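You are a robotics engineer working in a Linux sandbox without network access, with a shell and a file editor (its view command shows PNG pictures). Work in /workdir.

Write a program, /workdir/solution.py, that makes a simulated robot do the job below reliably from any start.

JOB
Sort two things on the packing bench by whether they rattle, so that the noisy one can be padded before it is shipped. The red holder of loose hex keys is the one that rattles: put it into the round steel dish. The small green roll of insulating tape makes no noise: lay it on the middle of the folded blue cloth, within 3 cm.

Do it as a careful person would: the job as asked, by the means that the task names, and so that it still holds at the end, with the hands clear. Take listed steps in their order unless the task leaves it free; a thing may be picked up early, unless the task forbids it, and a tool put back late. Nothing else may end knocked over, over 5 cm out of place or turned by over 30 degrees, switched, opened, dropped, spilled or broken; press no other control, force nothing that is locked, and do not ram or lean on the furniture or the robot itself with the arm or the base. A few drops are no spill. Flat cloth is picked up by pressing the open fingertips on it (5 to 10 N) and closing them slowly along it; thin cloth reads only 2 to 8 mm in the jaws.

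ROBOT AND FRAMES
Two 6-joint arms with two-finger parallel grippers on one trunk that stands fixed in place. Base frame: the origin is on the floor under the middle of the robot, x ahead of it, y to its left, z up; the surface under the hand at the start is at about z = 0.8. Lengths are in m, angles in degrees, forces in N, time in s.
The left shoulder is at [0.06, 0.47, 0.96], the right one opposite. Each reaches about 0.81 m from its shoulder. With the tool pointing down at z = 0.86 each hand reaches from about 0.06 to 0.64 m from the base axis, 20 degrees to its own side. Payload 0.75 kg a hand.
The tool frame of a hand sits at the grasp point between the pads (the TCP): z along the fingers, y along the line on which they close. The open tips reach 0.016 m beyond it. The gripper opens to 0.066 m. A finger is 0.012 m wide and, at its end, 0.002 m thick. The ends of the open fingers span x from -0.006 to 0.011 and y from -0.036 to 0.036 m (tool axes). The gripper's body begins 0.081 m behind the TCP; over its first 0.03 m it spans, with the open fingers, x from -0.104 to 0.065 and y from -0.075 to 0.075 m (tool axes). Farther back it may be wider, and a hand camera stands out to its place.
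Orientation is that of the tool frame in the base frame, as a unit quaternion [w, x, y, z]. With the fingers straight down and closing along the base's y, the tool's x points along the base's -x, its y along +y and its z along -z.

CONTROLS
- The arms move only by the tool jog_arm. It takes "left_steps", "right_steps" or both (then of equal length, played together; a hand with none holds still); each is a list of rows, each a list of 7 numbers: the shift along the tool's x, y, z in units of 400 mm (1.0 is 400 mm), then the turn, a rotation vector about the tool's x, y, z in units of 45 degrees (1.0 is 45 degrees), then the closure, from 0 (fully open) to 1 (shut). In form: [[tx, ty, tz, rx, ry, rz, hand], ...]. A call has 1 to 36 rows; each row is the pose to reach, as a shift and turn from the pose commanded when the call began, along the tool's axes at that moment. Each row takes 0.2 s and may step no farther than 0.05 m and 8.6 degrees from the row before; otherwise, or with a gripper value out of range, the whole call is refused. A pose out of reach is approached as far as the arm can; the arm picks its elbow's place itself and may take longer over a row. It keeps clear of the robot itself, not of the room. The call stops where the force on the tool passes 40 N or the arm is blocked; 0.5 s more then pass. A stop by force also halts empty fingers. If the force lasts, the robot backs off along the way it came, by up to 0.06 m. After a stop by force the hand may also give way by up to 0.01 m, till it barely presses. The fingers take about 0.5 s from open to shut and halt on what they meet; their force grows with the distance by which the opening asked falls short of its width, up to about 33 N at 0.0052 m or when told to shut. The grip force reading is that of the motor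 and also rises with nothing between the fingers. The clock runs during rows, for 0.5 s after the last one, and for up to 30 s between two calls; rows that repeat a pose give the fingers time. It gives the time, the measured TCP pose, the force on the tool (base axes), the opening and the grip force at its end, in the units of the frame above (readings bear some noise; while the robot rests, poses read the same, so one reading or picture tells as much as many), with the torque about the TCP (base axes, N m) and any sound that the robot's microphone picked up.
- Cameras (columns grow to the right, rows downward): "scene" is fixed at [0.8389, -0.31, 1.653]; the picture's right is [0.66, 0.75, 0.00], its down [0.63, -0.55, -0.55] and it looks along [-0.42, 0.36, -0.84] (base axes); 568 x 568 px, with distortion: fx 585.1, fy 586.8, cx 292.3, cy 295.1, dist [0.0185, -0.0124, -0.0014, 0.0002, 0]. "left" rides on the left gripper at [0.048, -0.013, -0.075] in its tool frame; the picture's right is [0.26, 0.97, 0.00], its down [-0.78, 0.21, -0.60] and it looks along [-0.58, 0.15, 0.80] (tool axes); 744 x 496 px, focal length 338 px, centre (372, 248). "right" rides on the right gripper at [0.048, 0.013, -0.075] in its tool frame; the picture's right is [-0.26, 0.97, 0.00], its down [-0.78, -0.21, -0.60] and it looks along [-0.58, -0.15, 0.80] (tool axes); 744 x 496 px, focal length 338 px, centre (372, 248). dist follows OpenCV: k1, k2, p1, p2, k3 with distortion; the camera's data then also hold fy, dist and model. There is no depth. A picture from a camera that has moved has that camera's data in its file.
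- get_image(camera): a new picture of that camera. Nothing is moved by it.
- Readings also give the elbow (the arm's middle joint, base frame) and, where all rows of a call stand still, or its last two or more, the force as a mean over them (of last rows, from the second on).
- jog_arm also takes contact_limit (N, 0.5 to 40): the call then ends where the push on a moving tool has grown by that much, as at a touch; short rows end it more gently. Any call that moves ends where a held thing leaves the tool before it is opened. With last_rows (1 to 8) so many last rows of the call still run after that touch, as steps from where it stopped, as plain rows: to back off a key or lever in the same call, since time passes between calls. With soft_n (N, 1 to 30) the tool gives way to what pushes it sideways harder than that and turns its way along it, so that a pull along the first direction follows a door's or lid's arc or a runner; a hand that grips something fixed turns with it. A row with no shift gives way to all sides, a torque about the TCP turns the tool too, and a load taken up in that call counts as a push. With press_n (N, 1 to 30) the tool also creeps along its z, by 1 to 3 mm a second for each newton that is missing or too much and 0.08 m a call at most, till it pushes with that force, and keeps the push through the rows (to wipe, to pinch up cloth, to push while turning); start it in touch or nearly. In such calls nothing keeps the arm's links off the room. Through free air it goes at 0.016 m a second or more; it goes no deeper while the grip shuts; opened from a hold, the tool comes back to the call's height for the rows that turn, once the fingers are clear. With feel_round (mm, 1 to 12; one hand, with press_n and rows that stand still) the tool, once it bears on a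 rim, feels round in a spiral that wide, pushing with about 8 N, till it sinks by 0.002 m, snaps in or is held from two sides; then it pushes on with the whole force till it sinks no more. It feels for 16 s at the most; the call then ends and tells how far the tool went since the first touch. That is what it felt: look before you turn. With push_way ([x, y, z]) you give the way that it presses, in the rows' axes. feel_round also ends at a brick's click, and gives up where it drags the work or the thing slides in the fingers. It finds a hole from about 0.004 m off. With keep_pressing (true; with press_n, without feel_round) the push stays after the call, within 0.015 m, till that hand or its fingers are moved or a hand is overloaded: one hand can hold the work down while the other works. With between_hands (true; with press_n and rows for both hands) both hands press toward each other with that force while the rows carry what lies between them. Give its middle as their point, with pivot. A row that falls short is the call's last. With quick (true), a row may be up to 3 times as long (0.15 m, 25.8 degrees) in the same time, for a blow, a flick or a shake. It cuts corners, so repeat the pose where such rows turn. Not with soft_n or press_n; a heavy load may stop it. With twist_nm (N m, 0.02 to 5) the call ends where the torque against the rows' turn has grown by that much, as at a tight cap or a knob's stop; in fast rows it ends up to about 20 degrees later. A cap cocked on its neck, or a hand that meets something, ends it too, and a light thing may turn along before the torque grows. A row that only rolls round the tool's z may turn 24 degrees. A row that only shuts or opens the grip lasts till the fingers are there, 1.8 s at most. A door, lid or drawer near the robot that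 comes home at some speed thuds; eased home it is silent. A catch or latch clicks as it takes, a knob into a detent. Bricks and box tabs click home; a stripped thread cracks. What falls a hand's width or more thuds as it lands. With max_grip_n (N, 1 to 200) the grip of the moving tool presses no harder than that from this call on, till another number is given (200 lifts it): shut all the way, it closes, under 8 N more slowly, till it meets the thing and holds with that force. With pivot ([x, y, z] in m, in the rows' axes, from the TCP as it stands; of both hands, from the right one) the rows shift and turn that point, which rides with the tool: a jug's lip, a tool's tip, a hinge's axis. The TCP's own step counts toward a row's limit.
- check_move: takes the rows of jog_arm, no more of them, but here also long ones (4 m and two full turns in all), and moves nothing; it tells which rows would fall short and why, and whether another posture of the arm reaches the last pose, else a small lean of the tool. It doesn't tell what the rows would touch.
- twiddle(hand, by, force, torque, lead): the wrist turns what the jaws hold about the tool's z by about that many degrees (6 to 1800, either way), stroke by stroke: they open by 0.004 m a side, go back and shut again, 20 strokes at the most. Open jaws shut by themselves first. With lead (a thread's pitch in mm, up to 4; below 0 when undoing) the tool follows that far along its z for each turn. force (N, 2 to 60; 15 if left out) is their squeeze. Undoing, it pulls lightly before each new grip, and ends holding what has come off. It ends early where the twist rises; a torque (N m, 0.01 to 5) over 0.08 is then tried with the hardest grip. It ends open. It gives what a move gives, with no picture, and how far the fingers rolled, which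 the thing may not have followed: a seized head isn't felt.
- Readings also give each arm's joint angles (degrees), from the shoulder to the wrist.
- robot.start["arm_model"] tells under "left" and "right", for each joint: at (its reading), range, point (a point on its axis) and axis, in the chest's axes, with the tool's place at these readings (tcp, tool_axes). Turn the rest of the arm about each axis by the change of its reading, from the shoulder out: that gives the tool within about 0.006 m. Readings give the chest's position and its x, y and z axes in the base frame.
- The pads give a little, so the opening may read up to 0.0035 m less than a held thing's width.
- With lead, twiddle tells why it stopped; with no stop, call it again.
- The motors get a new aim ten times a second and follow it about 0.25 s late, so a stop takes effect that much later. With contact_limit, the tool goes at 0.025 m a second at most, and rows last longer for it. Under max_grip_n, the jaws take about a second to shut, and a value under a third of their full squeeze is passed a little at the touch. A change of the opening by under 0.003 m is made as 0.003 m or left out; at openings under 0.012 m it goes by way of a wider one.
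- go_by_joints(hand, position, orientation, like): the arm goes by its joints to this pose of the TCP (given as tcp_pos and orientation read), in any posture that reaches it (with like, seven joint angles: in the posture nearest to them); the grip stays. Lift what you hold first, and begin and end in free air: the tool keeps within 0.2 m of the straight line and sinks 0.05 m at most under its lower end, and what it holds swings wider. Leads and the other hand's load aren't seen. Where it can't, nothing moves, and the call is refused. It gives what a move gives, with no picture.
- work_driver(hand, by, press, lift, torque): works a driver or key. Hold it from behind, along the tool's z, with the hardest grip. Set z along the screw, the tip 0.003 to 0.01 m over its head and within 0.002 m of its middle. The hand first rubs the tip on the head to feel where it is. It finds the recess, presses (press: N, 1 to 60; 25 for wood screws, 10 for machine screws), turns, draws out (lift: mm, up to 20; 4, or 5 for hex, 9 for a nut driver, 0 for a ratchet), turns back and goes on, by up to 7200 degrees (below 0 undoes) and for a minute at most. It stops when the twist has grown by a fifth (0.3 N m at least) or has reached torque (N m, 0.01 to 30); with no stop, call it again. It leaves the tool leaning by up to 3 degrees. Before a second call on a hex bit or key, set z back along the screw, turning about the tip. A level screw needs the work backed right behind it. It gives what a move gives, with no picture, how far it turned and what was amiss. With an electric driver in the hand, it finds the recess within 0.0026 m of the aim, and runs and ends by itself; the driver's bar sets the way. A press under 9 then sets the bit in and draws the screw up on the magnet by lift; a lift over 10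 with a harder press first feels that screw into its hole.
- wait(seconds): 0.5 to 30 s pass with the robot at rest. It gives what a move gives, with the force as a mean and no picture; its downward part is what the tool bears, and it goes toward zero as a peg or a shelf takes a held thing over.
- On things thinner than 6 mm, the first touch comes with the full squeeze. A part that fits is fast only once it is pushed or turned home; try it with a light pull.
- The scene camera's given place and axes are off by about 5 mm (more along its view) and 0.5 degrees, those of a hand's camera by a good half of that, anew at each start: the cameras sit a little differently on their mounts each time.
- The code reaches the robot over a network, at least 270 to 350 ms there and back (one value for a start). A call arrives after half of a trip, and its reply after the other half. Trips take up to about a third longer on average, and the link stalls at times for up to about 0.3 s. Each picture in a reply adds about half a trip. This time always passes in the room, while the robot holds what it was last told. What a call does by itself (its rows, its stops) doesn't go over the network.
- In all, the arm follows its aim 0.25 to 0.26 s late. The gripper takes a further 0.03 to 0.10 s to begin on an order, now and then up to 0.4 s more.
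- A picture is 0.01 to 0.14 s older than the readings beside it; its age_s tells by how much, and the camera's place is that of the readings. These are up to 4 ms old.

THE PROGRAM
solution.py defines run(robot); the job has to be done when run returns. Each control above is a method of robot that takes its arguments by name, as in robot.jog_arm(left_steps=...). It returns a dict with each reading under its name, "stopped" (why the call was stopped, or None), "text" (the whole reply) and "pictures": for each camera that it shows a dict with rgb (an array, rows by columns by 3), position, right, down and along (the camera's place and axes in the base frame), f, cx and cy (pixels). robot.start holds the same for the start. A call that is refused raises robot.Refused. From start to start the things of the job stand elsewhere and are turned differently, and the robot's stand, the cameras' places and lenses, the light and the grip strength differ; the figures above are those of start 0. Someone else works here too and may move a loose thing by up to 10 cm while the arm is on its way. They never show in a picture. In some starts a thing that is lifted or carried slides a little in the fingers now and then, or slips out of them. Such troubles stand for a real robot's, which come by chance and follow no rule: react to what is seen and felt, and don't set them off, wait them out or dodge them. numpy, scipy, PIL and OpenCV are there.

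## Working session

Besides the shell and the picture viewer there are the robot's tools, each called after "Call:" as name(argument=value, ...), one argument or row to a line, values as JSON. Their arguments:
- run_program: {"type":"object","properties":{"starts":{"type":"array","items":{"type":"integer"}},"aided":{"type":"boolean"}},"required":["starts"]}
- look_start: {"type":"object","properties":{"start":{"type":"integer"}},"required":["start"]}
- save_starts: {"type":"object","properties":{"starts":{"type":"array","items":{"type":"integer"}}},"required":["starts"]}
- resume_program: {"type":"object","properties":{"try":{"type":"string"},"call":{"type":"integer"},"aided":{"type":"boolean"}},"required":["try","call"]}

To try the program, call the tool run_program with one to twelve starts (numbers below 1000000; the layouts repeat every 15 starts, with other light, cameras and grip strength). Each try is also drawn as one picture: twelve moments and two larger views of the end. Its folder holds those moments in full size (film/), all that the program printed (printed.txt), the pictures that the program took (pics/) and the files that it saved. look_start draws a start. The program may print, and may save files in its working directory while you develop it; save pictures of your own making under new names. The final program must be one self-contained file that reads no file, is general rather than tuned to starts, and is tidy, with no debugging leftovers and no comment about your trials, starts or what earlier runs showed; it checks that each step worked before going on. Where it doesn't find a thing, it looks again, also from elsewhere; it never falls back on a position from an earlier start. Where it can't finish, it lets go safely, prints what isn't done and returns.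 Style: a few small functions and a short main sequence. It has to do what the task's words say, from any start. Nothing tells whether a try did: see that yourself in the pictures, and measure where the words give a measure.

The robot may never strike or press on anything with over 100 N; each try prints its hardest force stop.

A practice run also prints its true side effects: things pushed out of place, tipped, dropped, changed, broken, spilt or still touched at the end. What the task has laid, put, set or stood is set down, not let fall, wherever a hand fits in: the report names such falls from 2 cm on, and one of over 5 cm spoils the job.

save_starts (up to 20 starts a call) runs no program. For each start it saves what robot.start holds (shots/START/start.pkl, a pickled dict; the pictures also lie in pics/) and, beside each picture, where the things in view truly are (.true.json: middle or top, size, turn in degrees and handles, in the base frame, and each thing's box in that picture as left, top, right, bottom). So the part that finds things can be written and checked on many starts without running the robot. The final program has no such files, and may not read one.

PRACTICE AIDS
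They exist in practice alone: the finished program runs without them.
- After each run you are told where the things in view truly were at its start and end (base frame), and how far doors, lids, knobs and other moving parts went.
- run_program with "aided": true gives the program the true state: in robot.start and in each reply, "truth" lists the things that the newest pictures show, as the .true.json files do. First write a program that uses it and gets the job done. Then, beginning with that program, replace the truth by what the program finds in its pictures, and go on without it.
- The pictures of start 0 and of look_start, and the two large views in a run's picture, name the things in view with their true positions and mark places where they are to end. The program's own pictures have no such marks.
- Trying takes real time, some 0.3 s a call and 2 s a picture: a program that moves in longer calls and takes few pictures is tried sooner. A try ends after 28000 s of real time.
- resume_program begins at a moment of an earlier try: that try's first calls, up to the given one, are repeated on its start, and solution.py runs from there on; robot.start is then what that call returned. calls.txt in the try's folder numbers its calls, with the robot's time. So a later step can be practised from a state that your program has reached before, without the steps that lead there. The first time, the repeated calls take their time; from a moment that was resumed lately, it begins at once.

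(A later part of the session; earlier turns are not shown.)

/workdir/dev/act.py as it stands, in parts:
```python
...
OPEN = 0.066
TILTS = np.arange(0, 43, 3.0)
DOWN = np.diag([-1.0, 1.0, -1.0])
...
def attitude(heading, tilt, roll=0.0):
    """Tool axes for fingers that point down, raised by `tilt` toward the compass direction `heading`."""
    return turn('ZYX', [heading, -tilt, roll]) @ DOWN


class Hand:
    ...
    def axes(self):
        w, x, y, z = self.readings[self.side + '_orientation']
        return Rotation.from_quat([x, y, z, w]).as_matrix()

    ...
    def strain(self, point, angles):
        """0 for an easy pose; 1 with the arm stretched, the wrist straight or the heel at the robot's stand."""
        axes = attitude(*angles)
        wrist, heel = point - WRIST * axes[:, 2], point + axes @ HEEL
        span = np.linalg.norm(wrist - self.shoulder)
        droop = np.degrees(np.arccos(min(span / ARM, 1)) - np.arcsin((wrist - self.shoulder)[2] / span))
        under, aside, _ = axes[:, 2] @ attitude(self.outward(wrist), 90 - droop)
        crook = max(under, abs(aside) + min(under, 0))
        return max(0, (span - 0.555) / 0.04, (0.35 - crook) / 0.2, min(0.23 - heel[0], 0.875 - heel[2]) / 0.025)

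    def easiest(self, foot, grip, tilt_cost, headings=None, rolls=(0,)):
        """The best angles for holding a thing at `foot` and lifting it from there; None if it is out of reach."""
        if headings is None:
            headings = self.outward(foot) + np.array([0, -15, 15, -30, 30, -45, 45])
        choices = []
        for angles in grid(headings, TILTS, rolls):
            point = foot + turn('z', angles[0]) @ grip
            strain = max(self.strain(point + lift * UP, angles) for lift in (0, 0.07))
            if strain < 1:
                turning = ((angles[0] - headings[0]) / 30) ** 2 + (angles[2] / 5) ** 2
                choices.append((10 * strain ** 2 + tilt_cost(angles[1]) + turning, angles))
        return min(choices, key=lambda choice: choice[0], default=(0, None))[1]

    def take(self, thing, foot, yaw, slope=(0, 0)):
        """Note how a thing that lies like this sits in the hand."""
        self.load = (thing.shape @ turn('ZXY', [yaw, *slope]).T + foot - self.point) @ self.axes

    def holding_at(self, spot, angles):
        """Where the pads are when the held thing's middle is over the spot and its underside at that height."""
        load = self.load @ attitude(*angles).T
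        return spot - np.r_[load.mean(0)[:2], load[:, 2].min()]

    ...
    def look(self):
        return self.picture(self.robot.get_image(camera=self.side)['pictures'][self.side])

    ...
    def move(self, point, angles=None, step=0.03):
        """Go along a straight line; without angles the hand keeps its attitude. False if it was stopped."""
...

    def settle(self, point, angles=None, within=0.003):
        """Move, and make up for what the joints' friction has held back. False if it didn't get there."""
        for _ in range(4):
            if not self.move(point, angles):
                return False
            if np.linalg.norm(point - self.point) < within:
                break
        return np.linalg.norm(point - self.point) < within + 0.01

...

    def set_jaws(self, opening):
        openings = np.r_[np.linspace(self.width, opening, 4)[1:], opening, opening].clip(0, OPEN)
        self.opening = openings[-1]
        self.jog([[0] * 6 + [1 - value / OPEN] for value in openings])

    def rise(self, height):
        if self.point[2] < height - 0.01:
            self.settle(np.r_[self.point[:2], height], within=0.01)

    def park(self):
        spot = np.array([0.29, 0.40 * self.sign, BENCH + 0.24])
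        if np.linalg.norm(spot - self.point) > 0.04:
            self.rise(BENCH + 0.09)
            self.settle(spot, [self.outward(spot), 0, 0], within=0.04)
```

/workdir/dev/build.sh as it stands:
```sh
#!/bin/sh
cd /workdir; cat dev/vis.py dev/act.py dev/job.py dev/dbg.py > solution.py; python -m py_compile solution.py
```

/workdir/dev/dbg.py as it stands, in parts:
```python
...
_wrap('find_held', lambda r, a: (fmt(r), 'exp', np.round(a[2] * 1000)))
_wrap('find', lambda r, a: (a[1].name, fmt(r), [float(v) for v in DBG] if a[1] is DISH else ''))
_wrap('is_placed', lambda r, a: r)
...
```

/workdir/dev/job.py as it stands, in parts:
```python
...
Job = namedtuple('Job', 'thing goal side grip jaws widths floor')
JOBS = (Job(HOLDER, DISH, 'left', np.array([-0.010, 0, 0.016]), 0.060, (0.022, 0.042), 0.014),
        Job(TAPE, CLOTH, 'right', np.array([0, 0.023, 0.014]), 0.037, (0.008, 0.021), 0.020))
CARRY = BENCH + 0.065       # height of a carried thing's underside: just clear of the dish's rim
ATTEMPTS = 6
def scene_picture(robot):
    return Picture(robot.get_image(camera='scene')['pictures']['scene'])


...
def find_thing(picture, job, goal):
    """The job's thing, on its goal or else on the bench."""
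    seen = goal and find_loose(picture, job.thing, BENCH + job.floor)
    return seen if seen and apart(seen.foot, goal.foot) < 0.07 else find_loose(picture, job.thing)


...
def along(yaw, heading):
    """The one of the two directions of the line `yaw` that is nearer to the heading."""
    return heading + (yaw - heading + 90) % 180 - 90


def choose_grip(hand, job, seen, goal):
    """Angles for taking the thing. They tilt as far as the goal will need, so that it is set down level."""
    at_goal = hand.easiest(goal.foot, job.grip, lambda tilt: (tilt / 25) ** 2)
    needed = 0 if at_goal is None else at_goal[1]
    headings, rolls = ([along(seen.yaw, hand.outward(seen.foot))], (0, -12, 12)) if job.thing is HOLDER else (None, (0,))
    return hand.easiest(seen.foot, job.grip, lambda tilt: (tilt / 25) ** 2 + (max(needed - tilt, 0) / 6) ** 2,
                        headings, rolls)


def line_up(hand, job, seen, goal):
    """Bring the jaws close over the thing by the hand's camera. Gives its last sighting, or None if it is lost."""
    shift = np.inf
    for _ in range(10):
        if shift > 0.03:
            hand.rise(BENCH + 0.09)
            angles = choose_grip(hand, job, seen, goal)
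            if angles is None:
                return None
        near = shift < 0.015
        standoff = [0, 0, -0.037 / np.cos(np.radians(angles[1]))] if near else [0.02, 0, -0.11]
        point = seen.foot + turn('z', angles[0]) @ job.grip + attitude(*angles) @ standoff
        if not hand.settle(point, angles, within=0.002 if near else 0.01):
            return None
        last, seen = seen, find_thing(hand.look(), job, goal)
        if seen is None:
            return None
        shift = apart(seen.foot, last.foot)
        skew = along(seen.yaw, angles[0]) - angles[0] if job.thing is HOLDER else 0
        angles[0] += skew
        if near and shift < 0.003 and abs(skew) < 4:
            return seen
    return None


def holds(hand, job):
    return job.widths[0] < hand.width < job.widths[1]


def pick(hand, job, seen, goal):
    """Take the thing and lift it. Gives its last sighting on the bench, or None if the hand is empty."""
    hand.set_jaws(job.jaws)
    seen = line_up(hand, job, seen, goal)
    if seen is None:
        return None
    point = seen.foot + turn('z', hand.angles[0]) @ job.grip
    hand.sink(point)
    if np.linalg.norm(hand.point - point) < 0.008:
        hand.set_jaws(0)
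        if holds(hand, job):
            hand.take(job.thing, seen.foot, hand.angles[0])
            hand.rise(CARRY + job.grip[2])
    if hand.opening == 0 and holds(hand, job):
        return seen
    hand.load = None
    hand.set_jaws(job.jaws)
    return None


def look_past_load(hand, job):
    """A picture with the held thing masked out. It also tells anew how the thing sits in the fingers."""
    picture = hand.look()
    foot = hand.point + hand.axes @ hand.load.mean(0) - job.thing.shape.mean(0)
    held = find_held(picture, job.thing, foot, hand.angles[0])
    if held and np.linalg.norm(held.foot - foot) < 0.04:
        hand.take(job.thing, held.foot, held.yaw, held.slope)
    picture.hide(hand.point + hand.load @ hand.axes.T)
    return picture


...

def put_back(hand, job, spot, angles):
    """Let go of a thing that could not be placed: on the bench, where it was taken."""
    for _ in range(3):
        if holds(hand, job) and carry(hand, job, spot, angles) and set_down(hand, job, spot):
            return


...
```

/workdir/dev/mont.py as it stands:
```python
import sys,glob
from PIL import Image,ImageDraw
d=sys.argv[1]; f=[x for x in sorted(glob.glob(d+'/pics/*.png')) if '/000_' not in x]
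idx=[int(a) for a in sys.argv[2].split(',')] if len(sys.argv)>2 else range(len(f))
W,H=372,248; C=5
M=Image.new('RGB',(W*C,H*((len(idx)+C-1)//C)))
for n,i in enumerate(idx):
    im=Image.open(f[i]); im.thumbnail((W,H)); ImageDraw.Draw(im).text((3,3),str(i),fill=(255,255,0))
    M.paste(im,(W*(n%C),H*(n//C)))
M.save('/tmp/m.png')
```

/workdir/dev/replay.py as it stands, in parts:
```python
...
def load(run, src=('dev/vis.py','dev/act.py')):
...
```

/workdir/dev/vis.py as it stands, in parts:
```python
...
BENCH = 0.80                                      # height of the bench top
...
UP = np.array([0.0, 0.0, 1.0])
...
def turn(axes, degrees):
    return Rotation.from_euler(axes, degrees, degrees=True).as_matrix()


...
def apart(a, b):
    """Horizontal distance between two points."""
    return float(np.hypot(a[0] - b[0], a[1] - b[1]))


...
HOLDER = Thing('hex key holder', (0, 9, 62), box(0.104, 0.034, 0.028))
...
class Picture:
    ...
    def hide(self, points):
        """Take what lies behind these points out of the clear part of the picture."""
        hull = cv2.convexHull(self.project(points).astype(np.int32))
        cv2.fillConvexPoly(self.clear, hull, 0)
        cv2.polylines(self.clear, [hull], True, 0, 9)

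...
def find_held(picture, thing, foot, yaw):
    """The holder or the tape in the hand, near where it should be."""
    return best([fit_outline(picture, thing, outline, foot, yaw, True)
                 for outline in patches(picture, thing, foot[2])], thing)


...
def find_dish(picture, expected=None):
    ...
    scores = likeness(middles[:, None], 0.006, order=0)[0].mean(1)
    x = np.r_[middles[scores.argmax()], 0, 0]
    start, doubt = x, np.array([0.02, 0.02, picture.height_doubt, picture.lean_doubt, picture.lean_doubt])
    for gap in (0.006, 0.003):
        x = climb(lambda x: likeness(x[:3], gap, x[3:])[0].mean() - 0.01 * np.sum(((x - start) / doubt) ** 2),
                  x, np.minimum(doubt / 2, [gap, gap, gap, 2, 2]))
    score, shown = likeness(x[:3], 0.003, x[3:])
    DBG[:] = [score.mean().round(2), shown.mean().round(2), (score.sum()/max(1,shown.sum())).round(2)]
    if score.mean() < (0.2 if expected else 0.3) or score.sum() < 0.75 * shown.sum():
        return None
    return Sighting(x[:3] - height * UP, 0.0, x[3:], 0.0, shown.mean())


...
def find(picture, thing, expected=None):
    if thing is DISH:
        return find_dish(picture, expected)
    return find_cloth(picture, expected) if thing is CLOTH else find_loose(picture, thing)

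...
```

```bash
cd /workdir; ls runs/007_start10; grep -n "" runs/007_start10/trace.txt | sed -n '14,100p' | cut -c1-190 | sed 's/insu\[.*//'
```

```text
calls.txt
film
film.png
log.pkl
pics
printed.txt
solution.py
start.pkl
trace.txt
14:18 l d9 at [298 222 850] err [-1  1  0] [-59  39 -12] q [ 143   82   29 -107] F [-6  6  2] w58.9 
15:  pic 2 left call 9 hex [0.312, 0.187, 0.814]120.0 stee[0.737, 0.216, 0.821]-174.0 
16:     find_thing ([307, 182, 796], 121, [-2.2, -0.6], 0.3, 0.65)
17:21 l d3 at [298 220 851] err [ 2 -1  2] [-59  39 -12] q [ 143   83   29 -108] F [-3  5  4] w58.9 
18:22 l d4 at [298 220 851] err [ 2 -2  2] [-59  39 -12] q [ 143   83   29 -108] F [-1  2  3] w58.9 
19:23 l d4 at [297 220 848] err [ 1 -1  0] [-59  39 -12] q [ 143   83   29 -108] F [ 3 -1  5] w58.9 
20:  pic 3 left call 13 hex [0.312, 0.187, 0.814]120.0 stee[0.737, 0.216, 0.821]-174.0 
21:     find_thing ([307, 182, 797], 121, [-2.3, -0.8], 0.3, 0.69)
22:     line_up ([307, 182, 797], 121, [-2.3, -0.8], 0.3, 0.69)
23:26 l d16 at [294 213 833] err [-5  3 -3] [-59  39 -12] q [ 143   90   28 -113] F [-7  6  5] w58.9 
24:28 l d11 at [297 206 828] err [1 0 1] [-59  38 -12] q [ 142   92   27 -115] F [-7  8  4] w58.9 
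25:29 l d7 at [300 201 823] err [1 1 0] [-59  39 -12] q [ 141   94   27 -117] F [-8  7  4] w58.9 
26:30 l d6 at [301 197 818] err [0 0 0] [-59  38 -12] q [ 140   96   27 -118] F [-7  7  5] w58.9 
27:32 l d6 at [301 192 814] err [-1 -1  0] [-59  39 -12] q [ 140   98   26 -120] F [-7  8  6] w58.9 
28:33 l d2 at [302 191 814] err [0 1 1] [-59  38 -12] q [ 140   98   26 -120] F [-10  13  11] w58.6 
29:34 l d1 at [303 191 814] err [ 1 -1 -1] [-59  39 -12] q [ 139   98   26 -120] F [-8  9  6] w58.9 
30:   jaws [0] 0.0368 31.8 [305. 189. 814.] 
31:38 l d67 at [302 194 867] err [ -3   4 -14] [-59  37 -12] q [137  68  28 -87] F [ -1   0 -11] w36.8 
32:39 l d15 at [305 189 881] err [0 0 0] [-58  37 -13] q [135  63  29 -80] F [  0   0 -11] w36.8 
33:     pick True
34:43 l d347 at [644 250 898] err [-2 -2 10] [-20  42  -1] q [81  2 23 -2] F [-16   7  -1] w36.8 
35:  pic 4 left call 25 hex [0.654, 0.255, 0.894]162.0 stee[0.737, 0.216, 0.821]-174.0 
36:     find_held (([653, 248, 882], -16, [5.0, -2.0], 0.4, 0.65), 'exp', array([652., 247., 881.]))
37:     find ('steel dish', ([739, 208, 802], 0, [0.0, -0.5], 0.0, 0.21), [0.3100000023841858, 0.20999999344348907, 1.4800000190734863])
38:46 l d96 at [735 212 888] err [4 1 3] [-21  42   0] q [34 -1 45  1] F [-32  13  -2] w36.8 
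39:47 l d5 at [729 212 862] err [ -2   1 -23] [-20  40   0] q [38 -1 42  1] F [ 31 -11  -4] w36.8 
40:   TEXT ['stopped in row 2 (left hand): the force on the tool passed its limit at 40 N (the readings are from after the stop); the commanded pose is now the measured one']
41:48 l d23 at [729 211 872] err [ -2   0 -13] [-20  41   0] q [39 -1 42  1] F [-7  4  1] w36.8 stopped in row 2 (left hand): the force on the tool passed its limit at 40 N (the readings are
42:50 l d158 at [576 269 866] err [ -5   2 -19] [-20  40   0] q [101  -4  14   5] F [18 -7 -8] w35.7 
43:  pic 5 scene call 30 hex [0.586, 0.275, 0.861]161.0 stee[0.63, 0.257, 0.821]-169.0 
44:     find ('steel dish', ([632, 259, 800], 0, [0.0, -0.0], 0.0, 0.86), [1.1200000047683716, 0.8600000143051147, 1.2999999523162842])
45:55 l d49 at [541 292 890] err [2 0 2] [-20  37   0] q [108   1  18  -1] F [14 -4 -8] w35.7 
46:  pic 6 left call 32 hex [0.55, 0.297, 0.885]160.0 stee[0.63, 0.257, 0.821]-169.0 
47:     find_held (([549, 290, 873], -19, [1.7, 1.3], 0.2, 0.73), 'exp', array([549., 290., 873.]))
48:     find ('steel dish', ([634, 247, 800], 0, [0.1, 0.1], 0.0, 0.15), [0.23999999463558197, 0.15000000596046448, 1.600000023841858])
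49:58 l d95 at [625 252 901] err [-1  2 16] [-20  37   0] q [81 -1 30  2] F [-18   8  -3] w35.7 
50:59 l d16 at [628 250 885] err [2 1 0] [-20  36   0] q [80 -1 30  2] F [-18   8  -1] w35.7 
51:  pic 7 left call 35 hex [0.638, 0.254, 0.88]160.0 stee[0.63, 0.257, 0.821]-169.0 
52:     find_held (([620, 247, 874], -13, [-0.2, 6.5], 2.5, 0.52), 'exp', array([636., 248., 867.]))
53:     find ('steel dish', ([633, 249, 804], 0, [0.2, -0.5], 0.0, 0.24), [0.3700000047683716, 0.23999999463558197, 1.5700000524520874])
54:62 l d12 at [637 247 880] err [-2 -5 -1] [-21  36   0] q [77 -1 30  2] F [-21   7  -2] w35.7 
55:63 l d6 at [640 252 880] err [ 0  0 -1] [-21  36   0] q [77  0 31  0] F [-17   5  -2] w35.7 
56:  pic 8 left call 38 hex [0.649, 0.257, 0.876]160.0 stee[0.63, 0.257, 0.821]-169.0 
57:     find_held (([647, 250, 863], -18, [1.1, 1.8], 0.2, 0.58), 'exp', array([633., 249., 870.]))
58:     find ('steel dish', ([637, 250, 802], 0, [0.4, -1.4], 0.0, 0.31), [0.49000000953674316, 0.3100000023841858, 1.590000033378601])
59:65 l d11 at [629 255 865] err [  0   3 -19] [-20  34   0] q [80  0 30  0] F [20 -7 -6] w35.7 
60:66 l d20 at [629 251 884] err [ 0 -2  0] [-20  36   0] q [80 -2 30  2] F [21 -8 -5] w35.7 
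61:  pic 9 left call 41 hex [0.638, 0.256, 0.879]160.0 stee[0.63, 0.257, 0.821]-169.0 
62:     find_held (([619, 250, 872], -14, [1.8, 5.3], 1.2, 0.52), 'exp', array([636., 249., 866.]))
63:     find ('steel dish', ([628, 251, 803], 0, [-0.5, 1.2], 0.0, 0.21), [0.3199999928474426, 0.20999999344348907, 1.5499999523162842])
64:70 l d153 at [491 308 887] err [4 1 5] [-20  37   0] q [120  -2  13   2] F [14 -6 -6] w35.7 
65:  pic 10 scene call 43 hex [0.499, 0.313, 0.882]161.0 stee[0.63, 0.257, 0.821]-169.0 
66:     find ('steel dish', ([631, 259, 800], 0, [0.0, 0.0], 0.0, 1.0), [1.2400000095367432, 1.0, 1.2400000095367432])
67:75 l d67 at [548 285 895] err [-5  1 13] [-21  37   0] q [105   1  19  -2] F [-15   5  -2] w35.7 
68:76 l d14 at [553 284 882] err [ 0 -1  0] [-21  36   0] q [104   1  20  -1] F [-14   5  -1] w35.7 
69:  pic 11 left call 46 hex [0.563, 0.288, 0.878]159.0 stee[0.63, 0.257, 0.821]-169.0 
70:     find_held (([561, 281, 865], -19, [1.6, 2.1], 0.2, 0.73), 'exp', array([544., 282., 870.]))
71:     find ('steel dish', ([633, 245, 800], 0, [-0.4, 0.9], 0.0, 0.15), [0.23999999463558197, 0.15000000596046448, 1.600000023841858])
72:79 l d80 at [625 247 882] err [ 0 -1 -3] [-21  36   0] q [81  0 29  0] F [-18   8  -2] w35.7 
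73:80 l d4 at [625 247 881] err [-1 -1 -4] [-21  36   0] q [81  0 30  0] F [-16   6  -3] w35.7 
74:81 l d4 at [625 248 882] err [ 0  0 -3] [-21  35   0] q [80  0 30  0] F [-1  0 -1] w35.7 
75:  pic 12 left call 50 hex [0.634, 0.252, 0.877]159.0 stee[0.63, 0.257, 0.821]-169.0 
76:     find_held (([617, 247, 869], -17, [5.0, 5.4], 0.2, 0.54), 'exp', array([633., 245., 864.]))
77:     find ('steel dish', ([636, 252, 804], 0, [1.8, -1.6], 0.0, 0.31), [0.44999998807907104, 0.3100000023841858, 1.4700000286102295])
78:83 l d19 at [642 255 893] err [0 0 9] [-21  37   0] q [77  1 31 -1] F [-19   6  -2] w35.7 
79:85 l d9 at [643 255 884] err [0 0 0] [-21  36   0] q [76  1 32 -2] F [-18   6  -1] w35.7 
80:  pic 13 left call 53 hex [0.652, 0.259, 0.879]159.0 stee[0.63, 0.257, 0.821]-169.0 
81:     find_held (([649, 253, 866], -19, [1.8, 1.5], 0.1, 0.52), 'exp', array([636., 253., 871.]))
82:     find ('steel dish', ([641, 251, 801], 0, [0.6, -2.2], 0.0, 0.29), [0.4699999988079071, 0.28999999165534973, 1.600000023841858])
83:87 l d9 at [637 254 876] err [ 3  1 -8] [-21  35   0] q [77  0 31 -1] F [14 -3 -1] w35.7 
84:88 l d9 at [634 254 871] err [  0   1 -14] [-21  35   0] q [78  1 30 -1] F [21 -7 -6] w35.7 
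85:89 l d14 at [634 251 886] err [ 0 -2  1] [-21  36   0] q [78  0 31 -1] F [15 -4 -8] w35.7 
86:  pic 14 left call 57 hex [0.643, 0.255, 0.881]159.0 stee[0.63, 0.257, 0.821]-169.0 
87:     find_held (([622, 249, 875], -14, [1.7, 6.2], 2.5, 0.52), 'exp', array([641., 249., 868.]))
88:     find ('steel dish', ([635, 251, 801], 0, [0.6, 0.4], 0.0, 0.18), [0.2800000011920929, 0.18000000715255737, 1.559999942779541])
89:93 l d151 at [495 309 887] err [-1 -2  4] [-22  37   0] q [119   4  14  -6] F [14 -7 -6] w35.7 
90:  pic 15 scene call 59 hex [0.504, 0.313, 0.882]159.0 stee[0.63, 0.257, 0.821]-169.0 
91:     find ('steel dish', ([631, 259, 800], 0, [0.0, 0.0], 0.0, 1.0), [1.2300000190734863, 1.0, 1.2300000190734863])
92:97 l d70 at [560 289 897] err [-1  3 15] [-21  37   0] q [103   2  20  -3] F [-15   6  -2] w35.7 
93:98 l d15 at [562 287 881] err [ 1  1 -1] [-21  36   0] q [102   2  20  -2] F [-14   7  -2] w35.7 
94:  pic 16 left call 62 hex [0.572, 0.291, 0.877]160.0 stee[0.63, 0.257, 0.821]-169.0 
95:     find_held (([570, 284, 864], -19, [1.3, 2.2], 0.3, 0.73), 'exp', array([552., 284., 870.]))
96:     find ('steel dish', ([630, 251, 799], 0, [0.1, 0.2], 0.0, 0.19), [0.30000001192092896, 0.1899999976158142, 1.5499999523162842])
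97:101 l d68 at [622 257 885] err [1 3 1] [-21  36   0] q [82  0 29  0] F [-18   8  -2] w35.7 
98:102 l d3 at [623 253 886] err [ 1 -1  2] [-21  36   0] q [82  0 29  1] F [-1  2  3] w35.7 
99:  pic 17 left call 65 hex [0.633, 0.257, 0.882]159.0 stee[0.63, 0.257, 0.821]-169.0 
100:     find_held (([618, 251, 874], -16, [2.0, 4.3], 0.2, 0.52), 'exp', array([631., 250., 869.]))
```

```bash
cd /workdir; python dev/mont.py runs/007_start10 0,1,2,3,4,5,6,7,8,9,10,11,12,13,14,15,16,17,18,19
```

```text
(no output)
```

View /tmp/m.png

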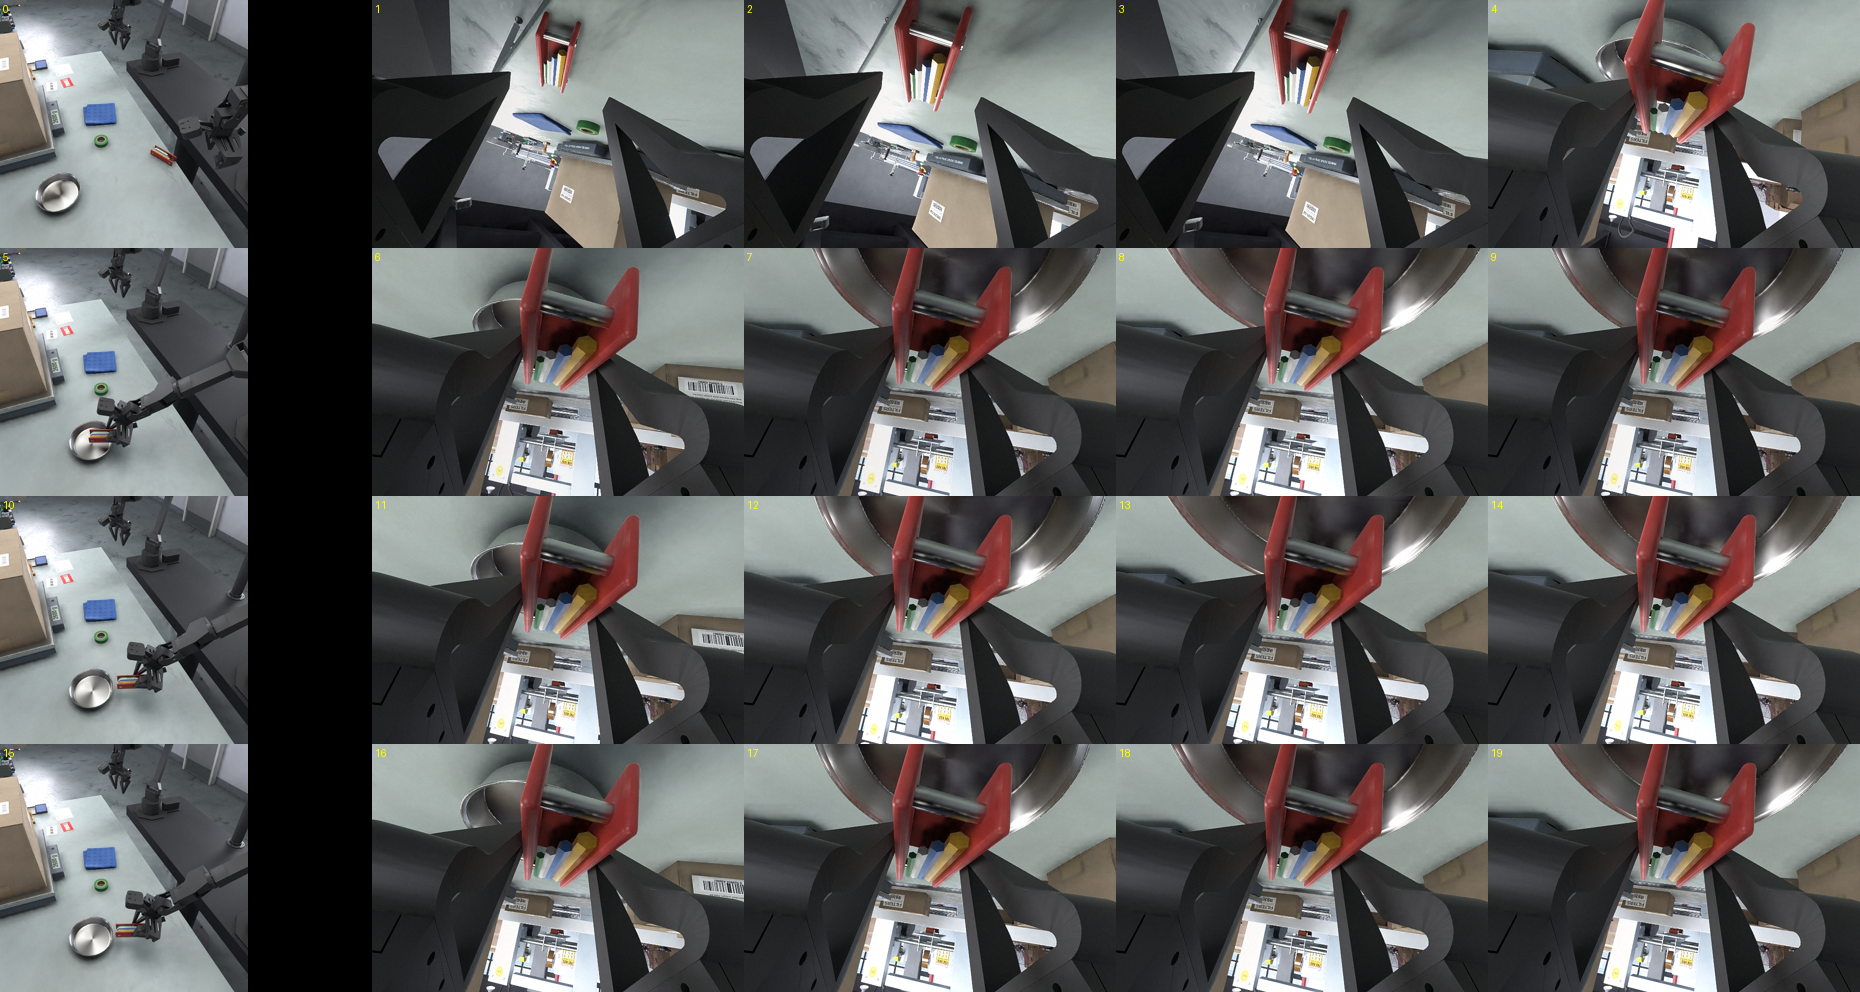

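```bash
cd /workdir; tail -42 runs/007_start7/trace.txt | cut -c1-230 | sed 's/hex \[.*insu/insu/'; echo; grep -B14 "set_down" runs/007_start0/trace.txt | cut -c1-150
```

```text
99 r d4 at [280 -18 821] err [ 0 -1  0] [63  1  0] q [78  0 63  1] F [1 4 6] w36.9 
100 r d4 at [280 -18 817] err [0 0 0] [63  1  0] q [78  0 62  1] F [1 5 6] w36.9 
102 r d2 at [280 -18 814] err [ 1  0 -1] [63  1  0] q [78  0 62  1] F [2 4 6] w36.9 
   jaws [0] 0.0136 32.8 [280. -18. 814.] 
106 r d65 at [277 -25 853] err [ -4  -7 -26] [63 -2  0] q [75  0 70  1] F [ -2  -3 -10] w13.6 
107 r d28 at [280 -19 879] err [-1 -1  0] [63 -2  0] q [71  0 76  1] F [-2 -1 -9] w13.6 
     pick True
110 r d344 at [ 369 -342  884] err [-2  8  6] [17  0  2] q [118   2  57   2] F [13  6 -2] w13.6 
  pic 12 right call 68 insu[0.377, -0.362, 0.882]44.0 fold[0.467, -0.335, 0.81]-140.0
     find_held (([377, -365, 871], 17, [0.4, 1.5], 0.1, 0.65), 'exp', array([ 375., -364.,  871.]))
     find ('blue cloth', None, '')
113 r d88 at [ 452 -324  887] err [-3 -1  8] [17  1  1] q [98  0 62  3] F [-16  -5  -2] w13.6 
114 r d8 at [ 457 -324  879] err [ 2 -1  0] [17  0  0] q [97  0 63  3] F [-15  -7  -1] w13.6 
  pic 13 right call 71 insu[0.464, -0.344, 0.877]43.0 fold[0.467, -0.335, 0.81]-140.0
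     find_held (([464, -347, 866], 17, [-0.1, 2.6], 0.1, 0.6), 'exp', array([ 464., -347.,  866.]))
     find ('blue cloth', ([460, -335, 800], 42, [1.1, 1.1], 3.4, 0.3), '')
116 r d13 at [ 453 -312  878] err [ 1  0 -1] [17  0  0] q [97  0 63  5] F [-14  -6  -2] w13.6 
  pic 14 right call 73 insu[0.46, -0.331, 0.876]43.0 fold[0.467, -0.335, 0.81]-140.0
     find_held (([460, -335, 865], 17, [-0.1, 2.8], 0.1, 0.62), 'exp', array([ 461., -335.,  865.]))
     find ('blue cloth', ([459, -335, 800], 43, [1.4, 0.7], 1.8, 0.32), '')
118 r d12 at [ 456 -310  871] err [4 1 5] [17  0  0] q [97  0 61  5] F [4 0 6] w13.6 
120 r d12 at [ 456 -310  858] err [ 1  1 -1] [17  0  0] q [98  0 59  5] F [4 2 6] w13.6 
121 r d12 at [ 454 -311  847] err [-1  0  1] [17  1  0] q [99  0 57  5] F [4 1 5] w13.6 
123 r d8 at [ 453 -311  838] err [ 0  0 -1] [17  0  0] q [100   0  56   5] F [4 0 5] w13.6 
124 r d5 at [ 452 -311  833] err [0 0 0] [17  1  0] q [100   0  55   5] F [5 1 6] w13.6 
125 r d4 at [ 453 -311  829] err [1 1 0] [17  1  0] q [100   0  54   5] F [2 2 8] w13.6 
127 r d4 at [ 453 -311  827] err [1 1 2] [17  1  0] q [101   0  54   5] F [ 4  2 10] w13.6 
128 r d4 at [ 453 -311  825] err [1 1 2] [17  1  0] q [101   0  53   5] F [ 6  4 11] w13.6 
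129 r d3 at [ 453 -311  824] err [1 1 2] [17  2  0] q [102   0  52   5] F [ 7  5 16] w13.6 
131 r d6 at [ 453 -311  824] err [ 0  0 -6] [17  1  0] q [102   0  52   5] F [7 3 8] w13.6 
   jaws [0.0296] 0.0298 0.1 [ 452. -313.  824.] 
134 r d65 at [ 444 -316  870] err [ -8  -4 -19] [17 -2 -1] q [98  0 63  5] F [-2 -1 -9] w29.8 
136 r d21 at [ 453 -313  891] err [1 0 2] [17 -2 -1] q [94  0 68  5] F [-2 -1 -9] w29.8 
     set_down True
138 r d237 at [ 295 -400 1045] err [5 0 5] [17  2  1] q [114   1  86  -1] F [12  5  4] w29.8 
  pic 15 scene call 88 insu[0.451, -0.332, 0.83]43.0 fold[0.459, -0.336, 0.81]-140.0
     find ('blue cloth', ([454, -347, 800], 131, [0.0, 0.0], 2.1, 0.95), '')
     find_thing ([446, -343, 820], 63, [-0.0, 0.0], 0.8, 0.92)
     is_placed True
     survey True
tape roll done
S grip21 lined picked down S+ S grip0 lined picked down S+ | pics 16 calls 88 t 138.5

     find_held (([567, 212, 869], -28, [0.0, 3.7], 0.2, 0.46), 'exp', array([568., 212., 869.]))
     find ('steel dish', ([563, 214, 799], 0, [0.3, 0.3], 0.0, 0.28), [0.4399999976158142, 0.2800000011920929, 1.5700000524520874])
74 l d12 at [561 215 877] err [ 3 -1  5] [-28   4   0] q [53  0 78 -1] F [ 5 -3  3] w35.5 
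76 l d12 at [560 216 865] err [0 0 0] [-28   3   0] q [55  0 76 -1] F [ 6 -3  4] w35.5 
77 l d12 at [559 217 854] err [0 0 1] [-28   4   0] q [57  0 74 -1] F [ 5 -3  4] w35.5 
79 l d12 at [558 217 843] err [0 0 0] [-28   4   0] q [58  0 72 -1] F [ 4 -3  3] w35.5 
80 l d8 at [557 218 835] err [1 0 0] [-28   4   0] q [59  0 71 -1] F [ 5 -2  4] w35.5 
82 l d5 at [557 218 830] err [0 0 1] [-28   4   0] q [60  0 70 -1] F [ 8 -4  6] w35.5 
83 l d4 at [558 217 830] err [ 1 -1  3] [-28   4   0] q [60  0 69 -1] F [ 7 -3  7] w35.5 
84 l d4 at [558 218 828] err [1 0 2] [-28   4   0] q [60  0 69 -1] F [16 -8 14] w35.5 
85 l d6 at [558 218 828] err [ 0  0 -6] [-28   4   0] q [60  0 69 -1] F [2 0 5] w35.5 
   jaws [0.0515] 0.0515 0.0 [558. 218. 828.] 
89 l d63 at [552 220 868] err [ -6   2 -23] [-28   1   0] q [55  0 78 -1] F [-6  4 -7] w51.5 
90 l d24 at [556 217 897] err [-1  0  6] [-28   2   0] q [50  0 83 -1] F [-11   5  -7] w51.5 
     set_down True
--
     find_held (([556, -162, 865], 32, [-1.6, -1.2], 0.2, 0.62), 'exp', array([ 556., -163.,  865.]))
     find ('blue cloth', ([559, -161, 800], 87, [0.6, 2.7], 2.5, 0.32), '')
132 r d12 at [ 546 -140  873] err [2 2 3] [32  9  0] q [52  0 72  3] F [3 2 5] w12.9 
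133 r d12 at [ 546 -141  860] err [0 0 0] [32  9  0] q [53  0 70  3] F [4 2 5] w12.9 
135 r d12 at [ 546 -141  848] err [0 0 0] [32  9  0] q [54  0 68  3] F [4 4 5] w12.9 
136 r d8 at [ 545 -142  841] err [-1 -1  0] [32  9  0] q [55  0 67  3] F [5 5 5] w12.9 
138 r d5 at [ 545 -142  835] err [-1 -1 -1] [32  9  0] q [55  0 67  3] F [-10  -7   4] w12.9 
139 r d4 at [ 546 -142  832] err [0 0 1] [32  9  0] q [55  0 66  2] F [-17 -10   4] w12.9 
140 r d4 at [ 546 -142  830] err [0 0 2] [32  9  0] q [55  0 66  2] F [-15 -10   7] w12.9 
142 r d4 at [ 548 -141  829] err [1 1 4] [32 10  0] q [55  0 66  2] F [-8 -5  9] w12.9 
143 r d5 at [ 548 -141  829] err [ 0  0 -5] [32 10  0] q [55  0 66  2] F [-8 -5  4] w12.9 
   jaws [0.0289] 0.0285 0.0 [ 548. -141.  829.] 
147 r d60 at [ 543 -144  862] err [ -5  -4 -27] [32  7  0] q [50 -1 74  3] F [-2 -2 -7] w28.9 
148 r d28 at [ 547 -142  894] err [-1 -1  5] [32  7  0] q [44 -1 80  3] F [-7 -4 -8] w28.9 
     set_down True
```

```bash
cd /workdir; python - <<'E'
s=open('dev/act.py').read()
s=s.replace("TILTS = np.arange(0, 43, 3.0)","TILTS = np.arange(0, 46, 3.0)")
s=s.replace('''        return max(0, (span - 0.555) / 0.04, (0.35 - crook) / 0.2, min(0.23 - heel[0], 0.875 - heel[2]) / 0.025)
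''','''        low = max(0.845 - heel[2], min(0.23 - heel[0], 0.875 - heel[2]))
        return max(0, (span - 0.555) / 0.04, (0.35 - crook) / 0.2, low / 0.025)
''')
s=s.replace('''1 with the arm stretched, the wrist straight or the heel at the robot's stand."""''','''1 with the arm stretched, the wrist straight or the heel low over bench or stand."""''')
s=s.replace("for lift in (0, 0.07))","for lift in (0, 0.08))").replace("(angles[2] / 5) ** 2","(angles[2] / 4) ** 2")
a=s.index('    def settle(');b=s.index('    def set_jaws(')
s=s[:a]+'''    def settle(self, point, angles=None, within=0.004, or_higher=False):
        """Move, and make up for what the joints' friction has held back. False if it didn't get there."""
        def aim():
            return np.maximum(point, self.point * UP) * UP + point * (1 - UP) if or_higher else point

        for _ in range(4):
            if not self.move(aim(), angles):
                return False
            if np.linalg.norm(aim() - self.point) < within:
                break
        return np.linalg.norm(aim() - self.point) < within + 0.01

    def sink(self, point, slant=UP):
        """Go down a line to a point in ever shorter steps. At a touch, take the push off again and stay."""
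        free_push, held_back = 16.0, 0.0
        for _ in range(30):
            height = self.point[2]
            depth = height - point[2]
            step = min(depth, np.clip(depth / 2.5, 0.004, 0.012))
            if depth < 0.0015 or not self.move(point + slant * (depth - step), step=0.006):
                return
            short, push = step - (height - self.point[2]), self.readings[self.side + '_ft_force'][2]
            free_push, held_back = (push, 0.0) if short < 0.3 * step else (free_push, held_back + short)
            if push > free_push + 4:
                self.move(self.point + min(held_back, 0.008) * UP)
                return

'''+s[b:]
s=s.replace("return np.maximum(point, self.point * UP) * UP + point * (1 - UP) if or_higher else point","return np.r_[point[:2], max(point[2], self.point[2])] if or_higher else point")
s=s.replace("self.rise(BENCH + 0.09)","self.rise(BENCH + 0.10)")
open('dev/act.py','w').write(s)

s=open('dev/vis.py').read()
s=s.replace("if score.mean() < (0.2 if expected else 0.3) or score.sum() < 0.75 * shown.sum():","""least, clearness = (0.2, 1.0) if expected else (0.5, 0.65)
    if score.mean() < least or score.sum() < clearness * shown.sum():""")
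open('dev/vis.py','w').write(s)

s=open('dev/job.py').read()
s=s.replace("np.array([-0.010, 0, 0.016])","np.array([-0.015, 0, 0.016])")
s=s.replace("CARRY = BENCH + 0.065       # height of a carried thing's underside: just clear of the dish's rim","CARRY = BENCH + 0.08        # height of a carried thing's underside: clear of the dish, also if the arm sags")
s=s.replace("(0, -12, 12)","(0, -6, 6, -12, 12)")
s=s.replace("at_goal = hand.easiest(goal.foot, job.grip,","at_goal = hand.easiest(goal.foot + job.floor * UP, job.grip,")
a=s.index('def line_up(');b=s.index('def holds(')
s=s[:a]+'''def approach(job, seen, angles):
    """The point where the pads take the thing, and the way back from there along the fingers per unit of height."""
    fingers = attitude(*angles)[:, 2]
    return seen.foot + turn('z', angles[0]) @ job.grip + 0.0003 * abs(angles[2]) * UP, fingers / fingers[2]


def line_up(hand, job, seen, goal):
    """Bring the jaws close over the thing by the hand's camera. Gives its last sighting, or None if it is lost."""
    shift = np.inf
    for _ in range(10):
        if shift > 0.03:
            hand.rise(BENCH + 0.10)
            angles = choose_grip(hand, job, seen, goal)
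            if angles is None:
                return None
        near = shift < 0.015
        point, slant = approach(job, seen, angles)
        standoff = 0.06 * slant if near else attitude(*angles) @ [0.02, 0, -0.11]
        if not hand.settle(point + standoff, angles, within=0.012):
            return None
        if near:
            hand.sink(point + 0.035 * slant, slant)
        last, seen = seen, find_thing(hand.look(), job, goal)
        if seen is None:
            return None
        shift = apart(seen.foot, last.foot)
        skew = along(seen.yaw, angles[0]) - angles[0] if job.thing is HOLDER else 0
        angles[0] += skew
        if near and shift < 0.006 and abs(skew) < 4:
            return seen
    return None


'''+s[b:]
s=s.replace('''    point = seen.foot + turn('z', hand.angles[0]) @ job.grip
    hand.sink(point)
''','''    point, slant = approach(job, seen, hand.angles)
    hand.sink(point, slant)
''')
a=s.index('def look_past_load(');b=s.index('def put_back(')
s=s[:a]+'''def check_load(hand, job, picture):
    """See how the held thing sits in the fingers, in case it has slid."""
    foot = hand.point + hand.axes @ hand.load.mean(0) - job.thing.shape.mean(0)
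    held = find_held(picture, job.thing, foot, hand.angles[0])
    if held and np.linalg.norm(held.foot - foot) < 0.04:
        hand.take(job.thing, held.foot, held.yaw, held.slope)


def find_goal(hand, job, picture, expected):
    picture.hide(hand.point + hand.load @ hand.axes.T)
    return find(picture, job.goal, expected)


def carry(hand, job, spot, angles, back=0.0):
    """Carry the held thing over a spot, or `back` short of it. False if it is lost or the hand is stopped."""
    point = hand.holding_at(np.r_[spot[:2], CARRY], angles) - turn('z', angles[0]) @ [back, 0, 0]
    return (holds(hand, job) and hand.rise(point[2])
            and hand.settle(point, angles, 0.006 + back / 10, or_higher=True) and holds(hand, job))


def centre_over(hand, job, goal, angles):
    """The goal as it is seen with the held thing over it; None if it isn't seen from there."""
    for _ in range(3):
        if not carry(hand, job, goal.foot, angles):
            return None
        last, goal = goal, find_goal(hand, job, hand.look(), goal)
        if goal is None or not 0.01 < apart(goal.foot, last.foot) < 0.04:
            break
    return goal


def set_down(hand, job, spot):
    """Lower the held thing onto a spot, and let go unless it has met something on the way."""
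    point = hand.holding_at(spot, hand.angles)
    hand.sink(point - 0.004 * UP)
    rests = holds(hand, job) and hand.point[2] < point[2] + 0.015
    if rests:
        hand.set_jaws(hand.width + 0.016)
        hand.load = None
    hand.rise(CARRY + job.grip[2])
    return rests


def place(robot, hand, job, goal):
    """Bring the held thing over its goal by the hand's camera and set it down there."""
    tilt = hand.angles[1]
    for attempt in range(5):
        angles = hand.easiest(goal.foot + job.floor * UP, job.grip, lambda other: ((other - tilt) / 5) ** 2)
        if angles is None or not carry(hand, job, goal.foot, angles, back=0.09):
            continue
        picture = hand.look()
        check_load(hand, job, picture)
        ahead = find_goal(hand, job, picture, goal) or find(scene_picture(robot), job.goal)
        last, goal = goal, ahead or goal
        if apart(goal.foot, last.foot) > 0.04:
            continue
        below = centre_over(hand, job, goal, angles)
        goal = below or goal
        over = holds(hand, job) and apart(hand.holding_at(goal.foot, angles), hand.point) < 0.016
        if over and (below or (ahead and attempt > 0)) and set_down(hand, job, goal.foot + job.floor * UP):
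            return


'''+s[b:]
open('dev/job.py','w').write(s)

s=open('dev/act.py').read()
s=s.replace('''        if self.point[2] < height - 0.01:
            self.settle(np.r_[self.point[:2], height], within=0.01)
''','''        """Go straight up to this height at least. False if it didn't get there."""
        for _ in range(5):
            if self.point[2] > height - 0.008:
                return True
            self.move(np.r_[self.point[:2], height])
        return False
''')
open('dev/act.py','w').write(s)
E
sed -i 's/\[float(v) for v in DBG\]/[round(float(v), 2) for v in DBG]/' dev/dbg.py; dev/build.sh
```

```text
(no output)
```

Call:
run_program(
  starts=[10,13,4,3,20,11],
  aided=true,
)

```text
start 10: the program ran to its end; ended at 275 s after 169 calls; force stops 2, the hardest at 40 N; side effects: none; picture: runs/008_start10/film.png
truly, at the start (base frame, m): hex key set middle [0.312, 0.187, 0.814], turned 120.0 degrees; steel parts dish middle [0.737, 0.216, 0.821], turned -174.0 degrees; insulating tape middle [0.529, 0.013, 0.809], turned -169.0 degrees; folded cleaning cloth middle [0.485, -0.174, 0.81], turned 76.0 degrees
truly, at the end (base frame, m): hex key set middle [0.725, 0.229, 0.828], turned 160.0 degrees; steel parts dish middle [0.723, 0.225, 0.821], turned -165.0 degrees; insulating tape middle [0.478, -0.172, 0.83], turned 174.0 degrees; folded cleaning cloth middle [0.485, -0.174, 0.81], turned 76.0 degrees; shipping label middle [0.59, -0.54, 0.801], turned -85.0 degrees
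truly, parts that move: tare key slides from 0 (shut) to 2 (open) mm: -0 at the start, -0 to -0 on the way, -0 at the end
hex key holder done
tape roll done
S grip36 lined picked STOP:stopped in row 4 (left hand): th NODOWN STOP:stopped in row 2 (left hand): th NODOWN NODOWN NODOWN down PUTBACK S grip33 lined picked down S+ S grip36 lined picked down S+ | pics 28 calls 169 t 274.8

start 13: the program ran to its end; ended at 171 s after 102 calls; force stops 0; side effects: none; picture: runs/008_start13/film.png
truly, at the start (base frame, m): hex key set middle [0.498, 0.189, 0.814], turned -46.0 degrees; steel parts dish middle [0.715, 0.172, 0.821], turned 143.0 degrees; insulating tape middle [0.41, 0.084, 0.809], turned -156.0 degrees; folded cleaning cloth middle [0.449, -0.159, 0.81], turned 107.0 degrees
truly, at the end (base frame, m): hex key set middle [0.721, 0.171, 0.828], turned -28.0 degrees; steel parts dish middle [0.716, 0.171, 0.821], turned 143.0 degrees; insulating tape middle [0.438, -0.153, 0.83], turned -169.0 degrees; folded cleaning cloth middle [0.449, -0.159, 0.81], turned 107.0 degrees
truly, parts that move: tare key slides from 0 (shut) to 2 (open) mm: -0 at the start, -0 to -0 on the way, -0 at the end
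hex key holder done
tape roll done
S grip39 lined STOP:stopped in row 4 (left hand): th NOPICK S grip42 lined picked down S+ S grip30 lined picked down S+ | pics 16 calls 102 t 169.8

start 4: the program ran to its end; ended at 144 s after 92 calls; force stops 1, the hardest at 40 N; side effects: none; picture: runs/008_start4/film.png
truly, at the start (base frame, m): hex key set middle [0.442, 0.153, 0.814], turned 89.0 degrees; steel parts dish middle [0.688, 0.132, 0.821], turned -103.0 degrees; insulating tape middle [0.323, 0.055, 0.809], turned -111.0 degrees; folded cleaning cloth middle [0.544, -0.085, 0.81], turned -21.0 degrees
truly, at the end (base frame, m): hex key set middle [0.666, 0.141, 0.828], turned 153.0 degrees; steel parts dish middle [0.667, 0.144, 0.821], turned -98.0 degrees; insulating tape middle [0.539, -0.078, 0.83], turned -129.0 degrees; folded cleaning cloth middle [0.544, -0.085, 0.81], turned -21.0 degrees
truly, parts that move: tare key slides from 0 (shut) to 2 (open) mm: -0 at the start, -0 to -0 on the way, -0 at the end
hex key holder done
tape roll done
S grip39 lined picked STOP:stopped in row 3 (left hand): th down S+ S grip27 lined picked down S+ | pics 16 calls 92 t 143.9

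start 3: the program ran to its end; ended at 165 s after 100 calls; force stops 0; side effects: none; picture: runs/008_start3/film.png
truly, at the start (base frame, m): hex key set middle [0.34, 0.128, 0.814], turned -151.0 degrees; steel parts dish middle [0.522, 0.142, 0.821], turned 62.0 degrees; insulating tape middle [0.472, -0.059, 0.809], turned 155.0 degrees; folded cleaning cloth middle [0.415, -0.219, 0.81], turned 170.0 degrees
truly, at the end (base frame, m): hex key set middle [0.524, 0.142, 0.828], turned 142.0 degrees; steel parts dish middle [0.522, 0.142, 0.821], turned 63.0 degrees; insulating tape middle [0.404, -0.218, 0.83], turned 144.0 degrees; folded cleaning cloth middle [0.415, -0.219, 0.81], turned 170.0 degrees; pen middle [0.58, 0.55, 0.805], turned -96.0 degrees; shipping label middle [0.59, -0.59, 0.801], turned -85.0 degrees
truly, parts that move: tare key slides from 0 (shut) to 2 (open) mm: -0 at the start, -0 to -0 on the way, -0 at the end
hex key holder done
tape roll done
S grip6 lined picked down S+ S grip15 lined picked NODOWN NODOWN down S+ | pics 19 calls 100 t 164.1

start 20: the program ran to its end; ended at 131 s after 83 calls; force stops 0; side effects: none; picture: runs/008_start20/film.png
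truly, at the start (base frame, m): hex key set middle [0.261, 0.172, 0.814], turned -22.0 degrees; steel parts dish middle [0.617, 0.161, 0.821], turned 154.0 degrees; insulating tape middle [0.354, 0.063, 0.809], turned 160.0 degrees; folded cleaning cloth middle [0.361, -0.226, 0.81], turned 77.0 degrees; tare key middle [0.645, -0.275, 0.85], slid to -0.0 (shut 0.0, open 0.002)
truly, at the end (base frame, m): hex key set middle [0.62, 0.16, 0.828], turned -31.0 degrees; steel parts dish middle [0.617, 0.161, 0.821], turned 154.0 degrees; insulating tape middle [0.366, -0.238, 0.83], turned 143.0 degrees; folded cleaning cloth middle [0.361, -0.226, 0.81], turned 77.0 degrees; pen middle [0.53, 0.6, 0.805], turned -96.0 degrees; tare key middle [0.645, -0.275, 0.85], slid to -0.0 (shut 0.0, open 0.002); marker pen middle [0.6, 0.58, 0.809], turned -82.0 degrees; shipping label middle [0.63, -0.53, 0.801], turned -94.0 degrees
truly, parts that move: tare key slides from 0 (shut) to 2 (open) mm: -0 at the start, -0 to -0 on the way, -0 at the end
hex key holder done
tape roll done
S grip21 lined picked down S+ S grip24 lined picked down S+ | pics 15 calls 83 t 130.3

start 11: the program ran to its end; ended at 205 s after 124 calls; force stops 0; side effects: none; picture: runs/008_start11/film.png
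truly, at the start (base frame, m): hex key set middle [0.443, 0.222, 0.814], turned -61.0 degrees; steel parts dish middle [0.679, 0.201, 0.821], turned -2.0 degrees; insulating tape middle [0.504, 0.006, 0.809], turned 147.0 degrees; folded cleaning cloth middle [0.34, -0.12, 0.81], turned -7.0 degrees
truly, at the end (base frame, m): hex key set middle [0.685, 0.207, 0.828], turned -22.0 degrees; steel parts dish middle [0.68, 0.201, 0.821], turned -2.0 degrees; insulating tape middle [0.329, -0.12, 0.83], turned 162.0 degrees; folded cleaning cloth middle [0.34, -0.12, 0.81], turned -7.0 degrees; pen middle [0.53, 0.6, 0.805], turned -96.0 degrees; tare key middle [0.645, -0.275, 0.85], slid to -0.0 (shut 0.0, open 0.002); marker pen middle [0.6, 0.58, 0.809], turned -82.0 degrees
truly, parts that move: tare key slides from 0 (shut) to 2 (open) mm: -0 at the start, -0 to -0 on the way, -0 at the end
hex key holder done
tape roll done
S grip33 lined picked STOP:stopped in row 4 (left hand): th PUTBACK S grip24 lined STOP:stopped in row 4 (left hand): th NOPICK S grip24 lined picked down S+ S grip30 lined picked down S+ | pics 20 calls 124 t 204.8
```

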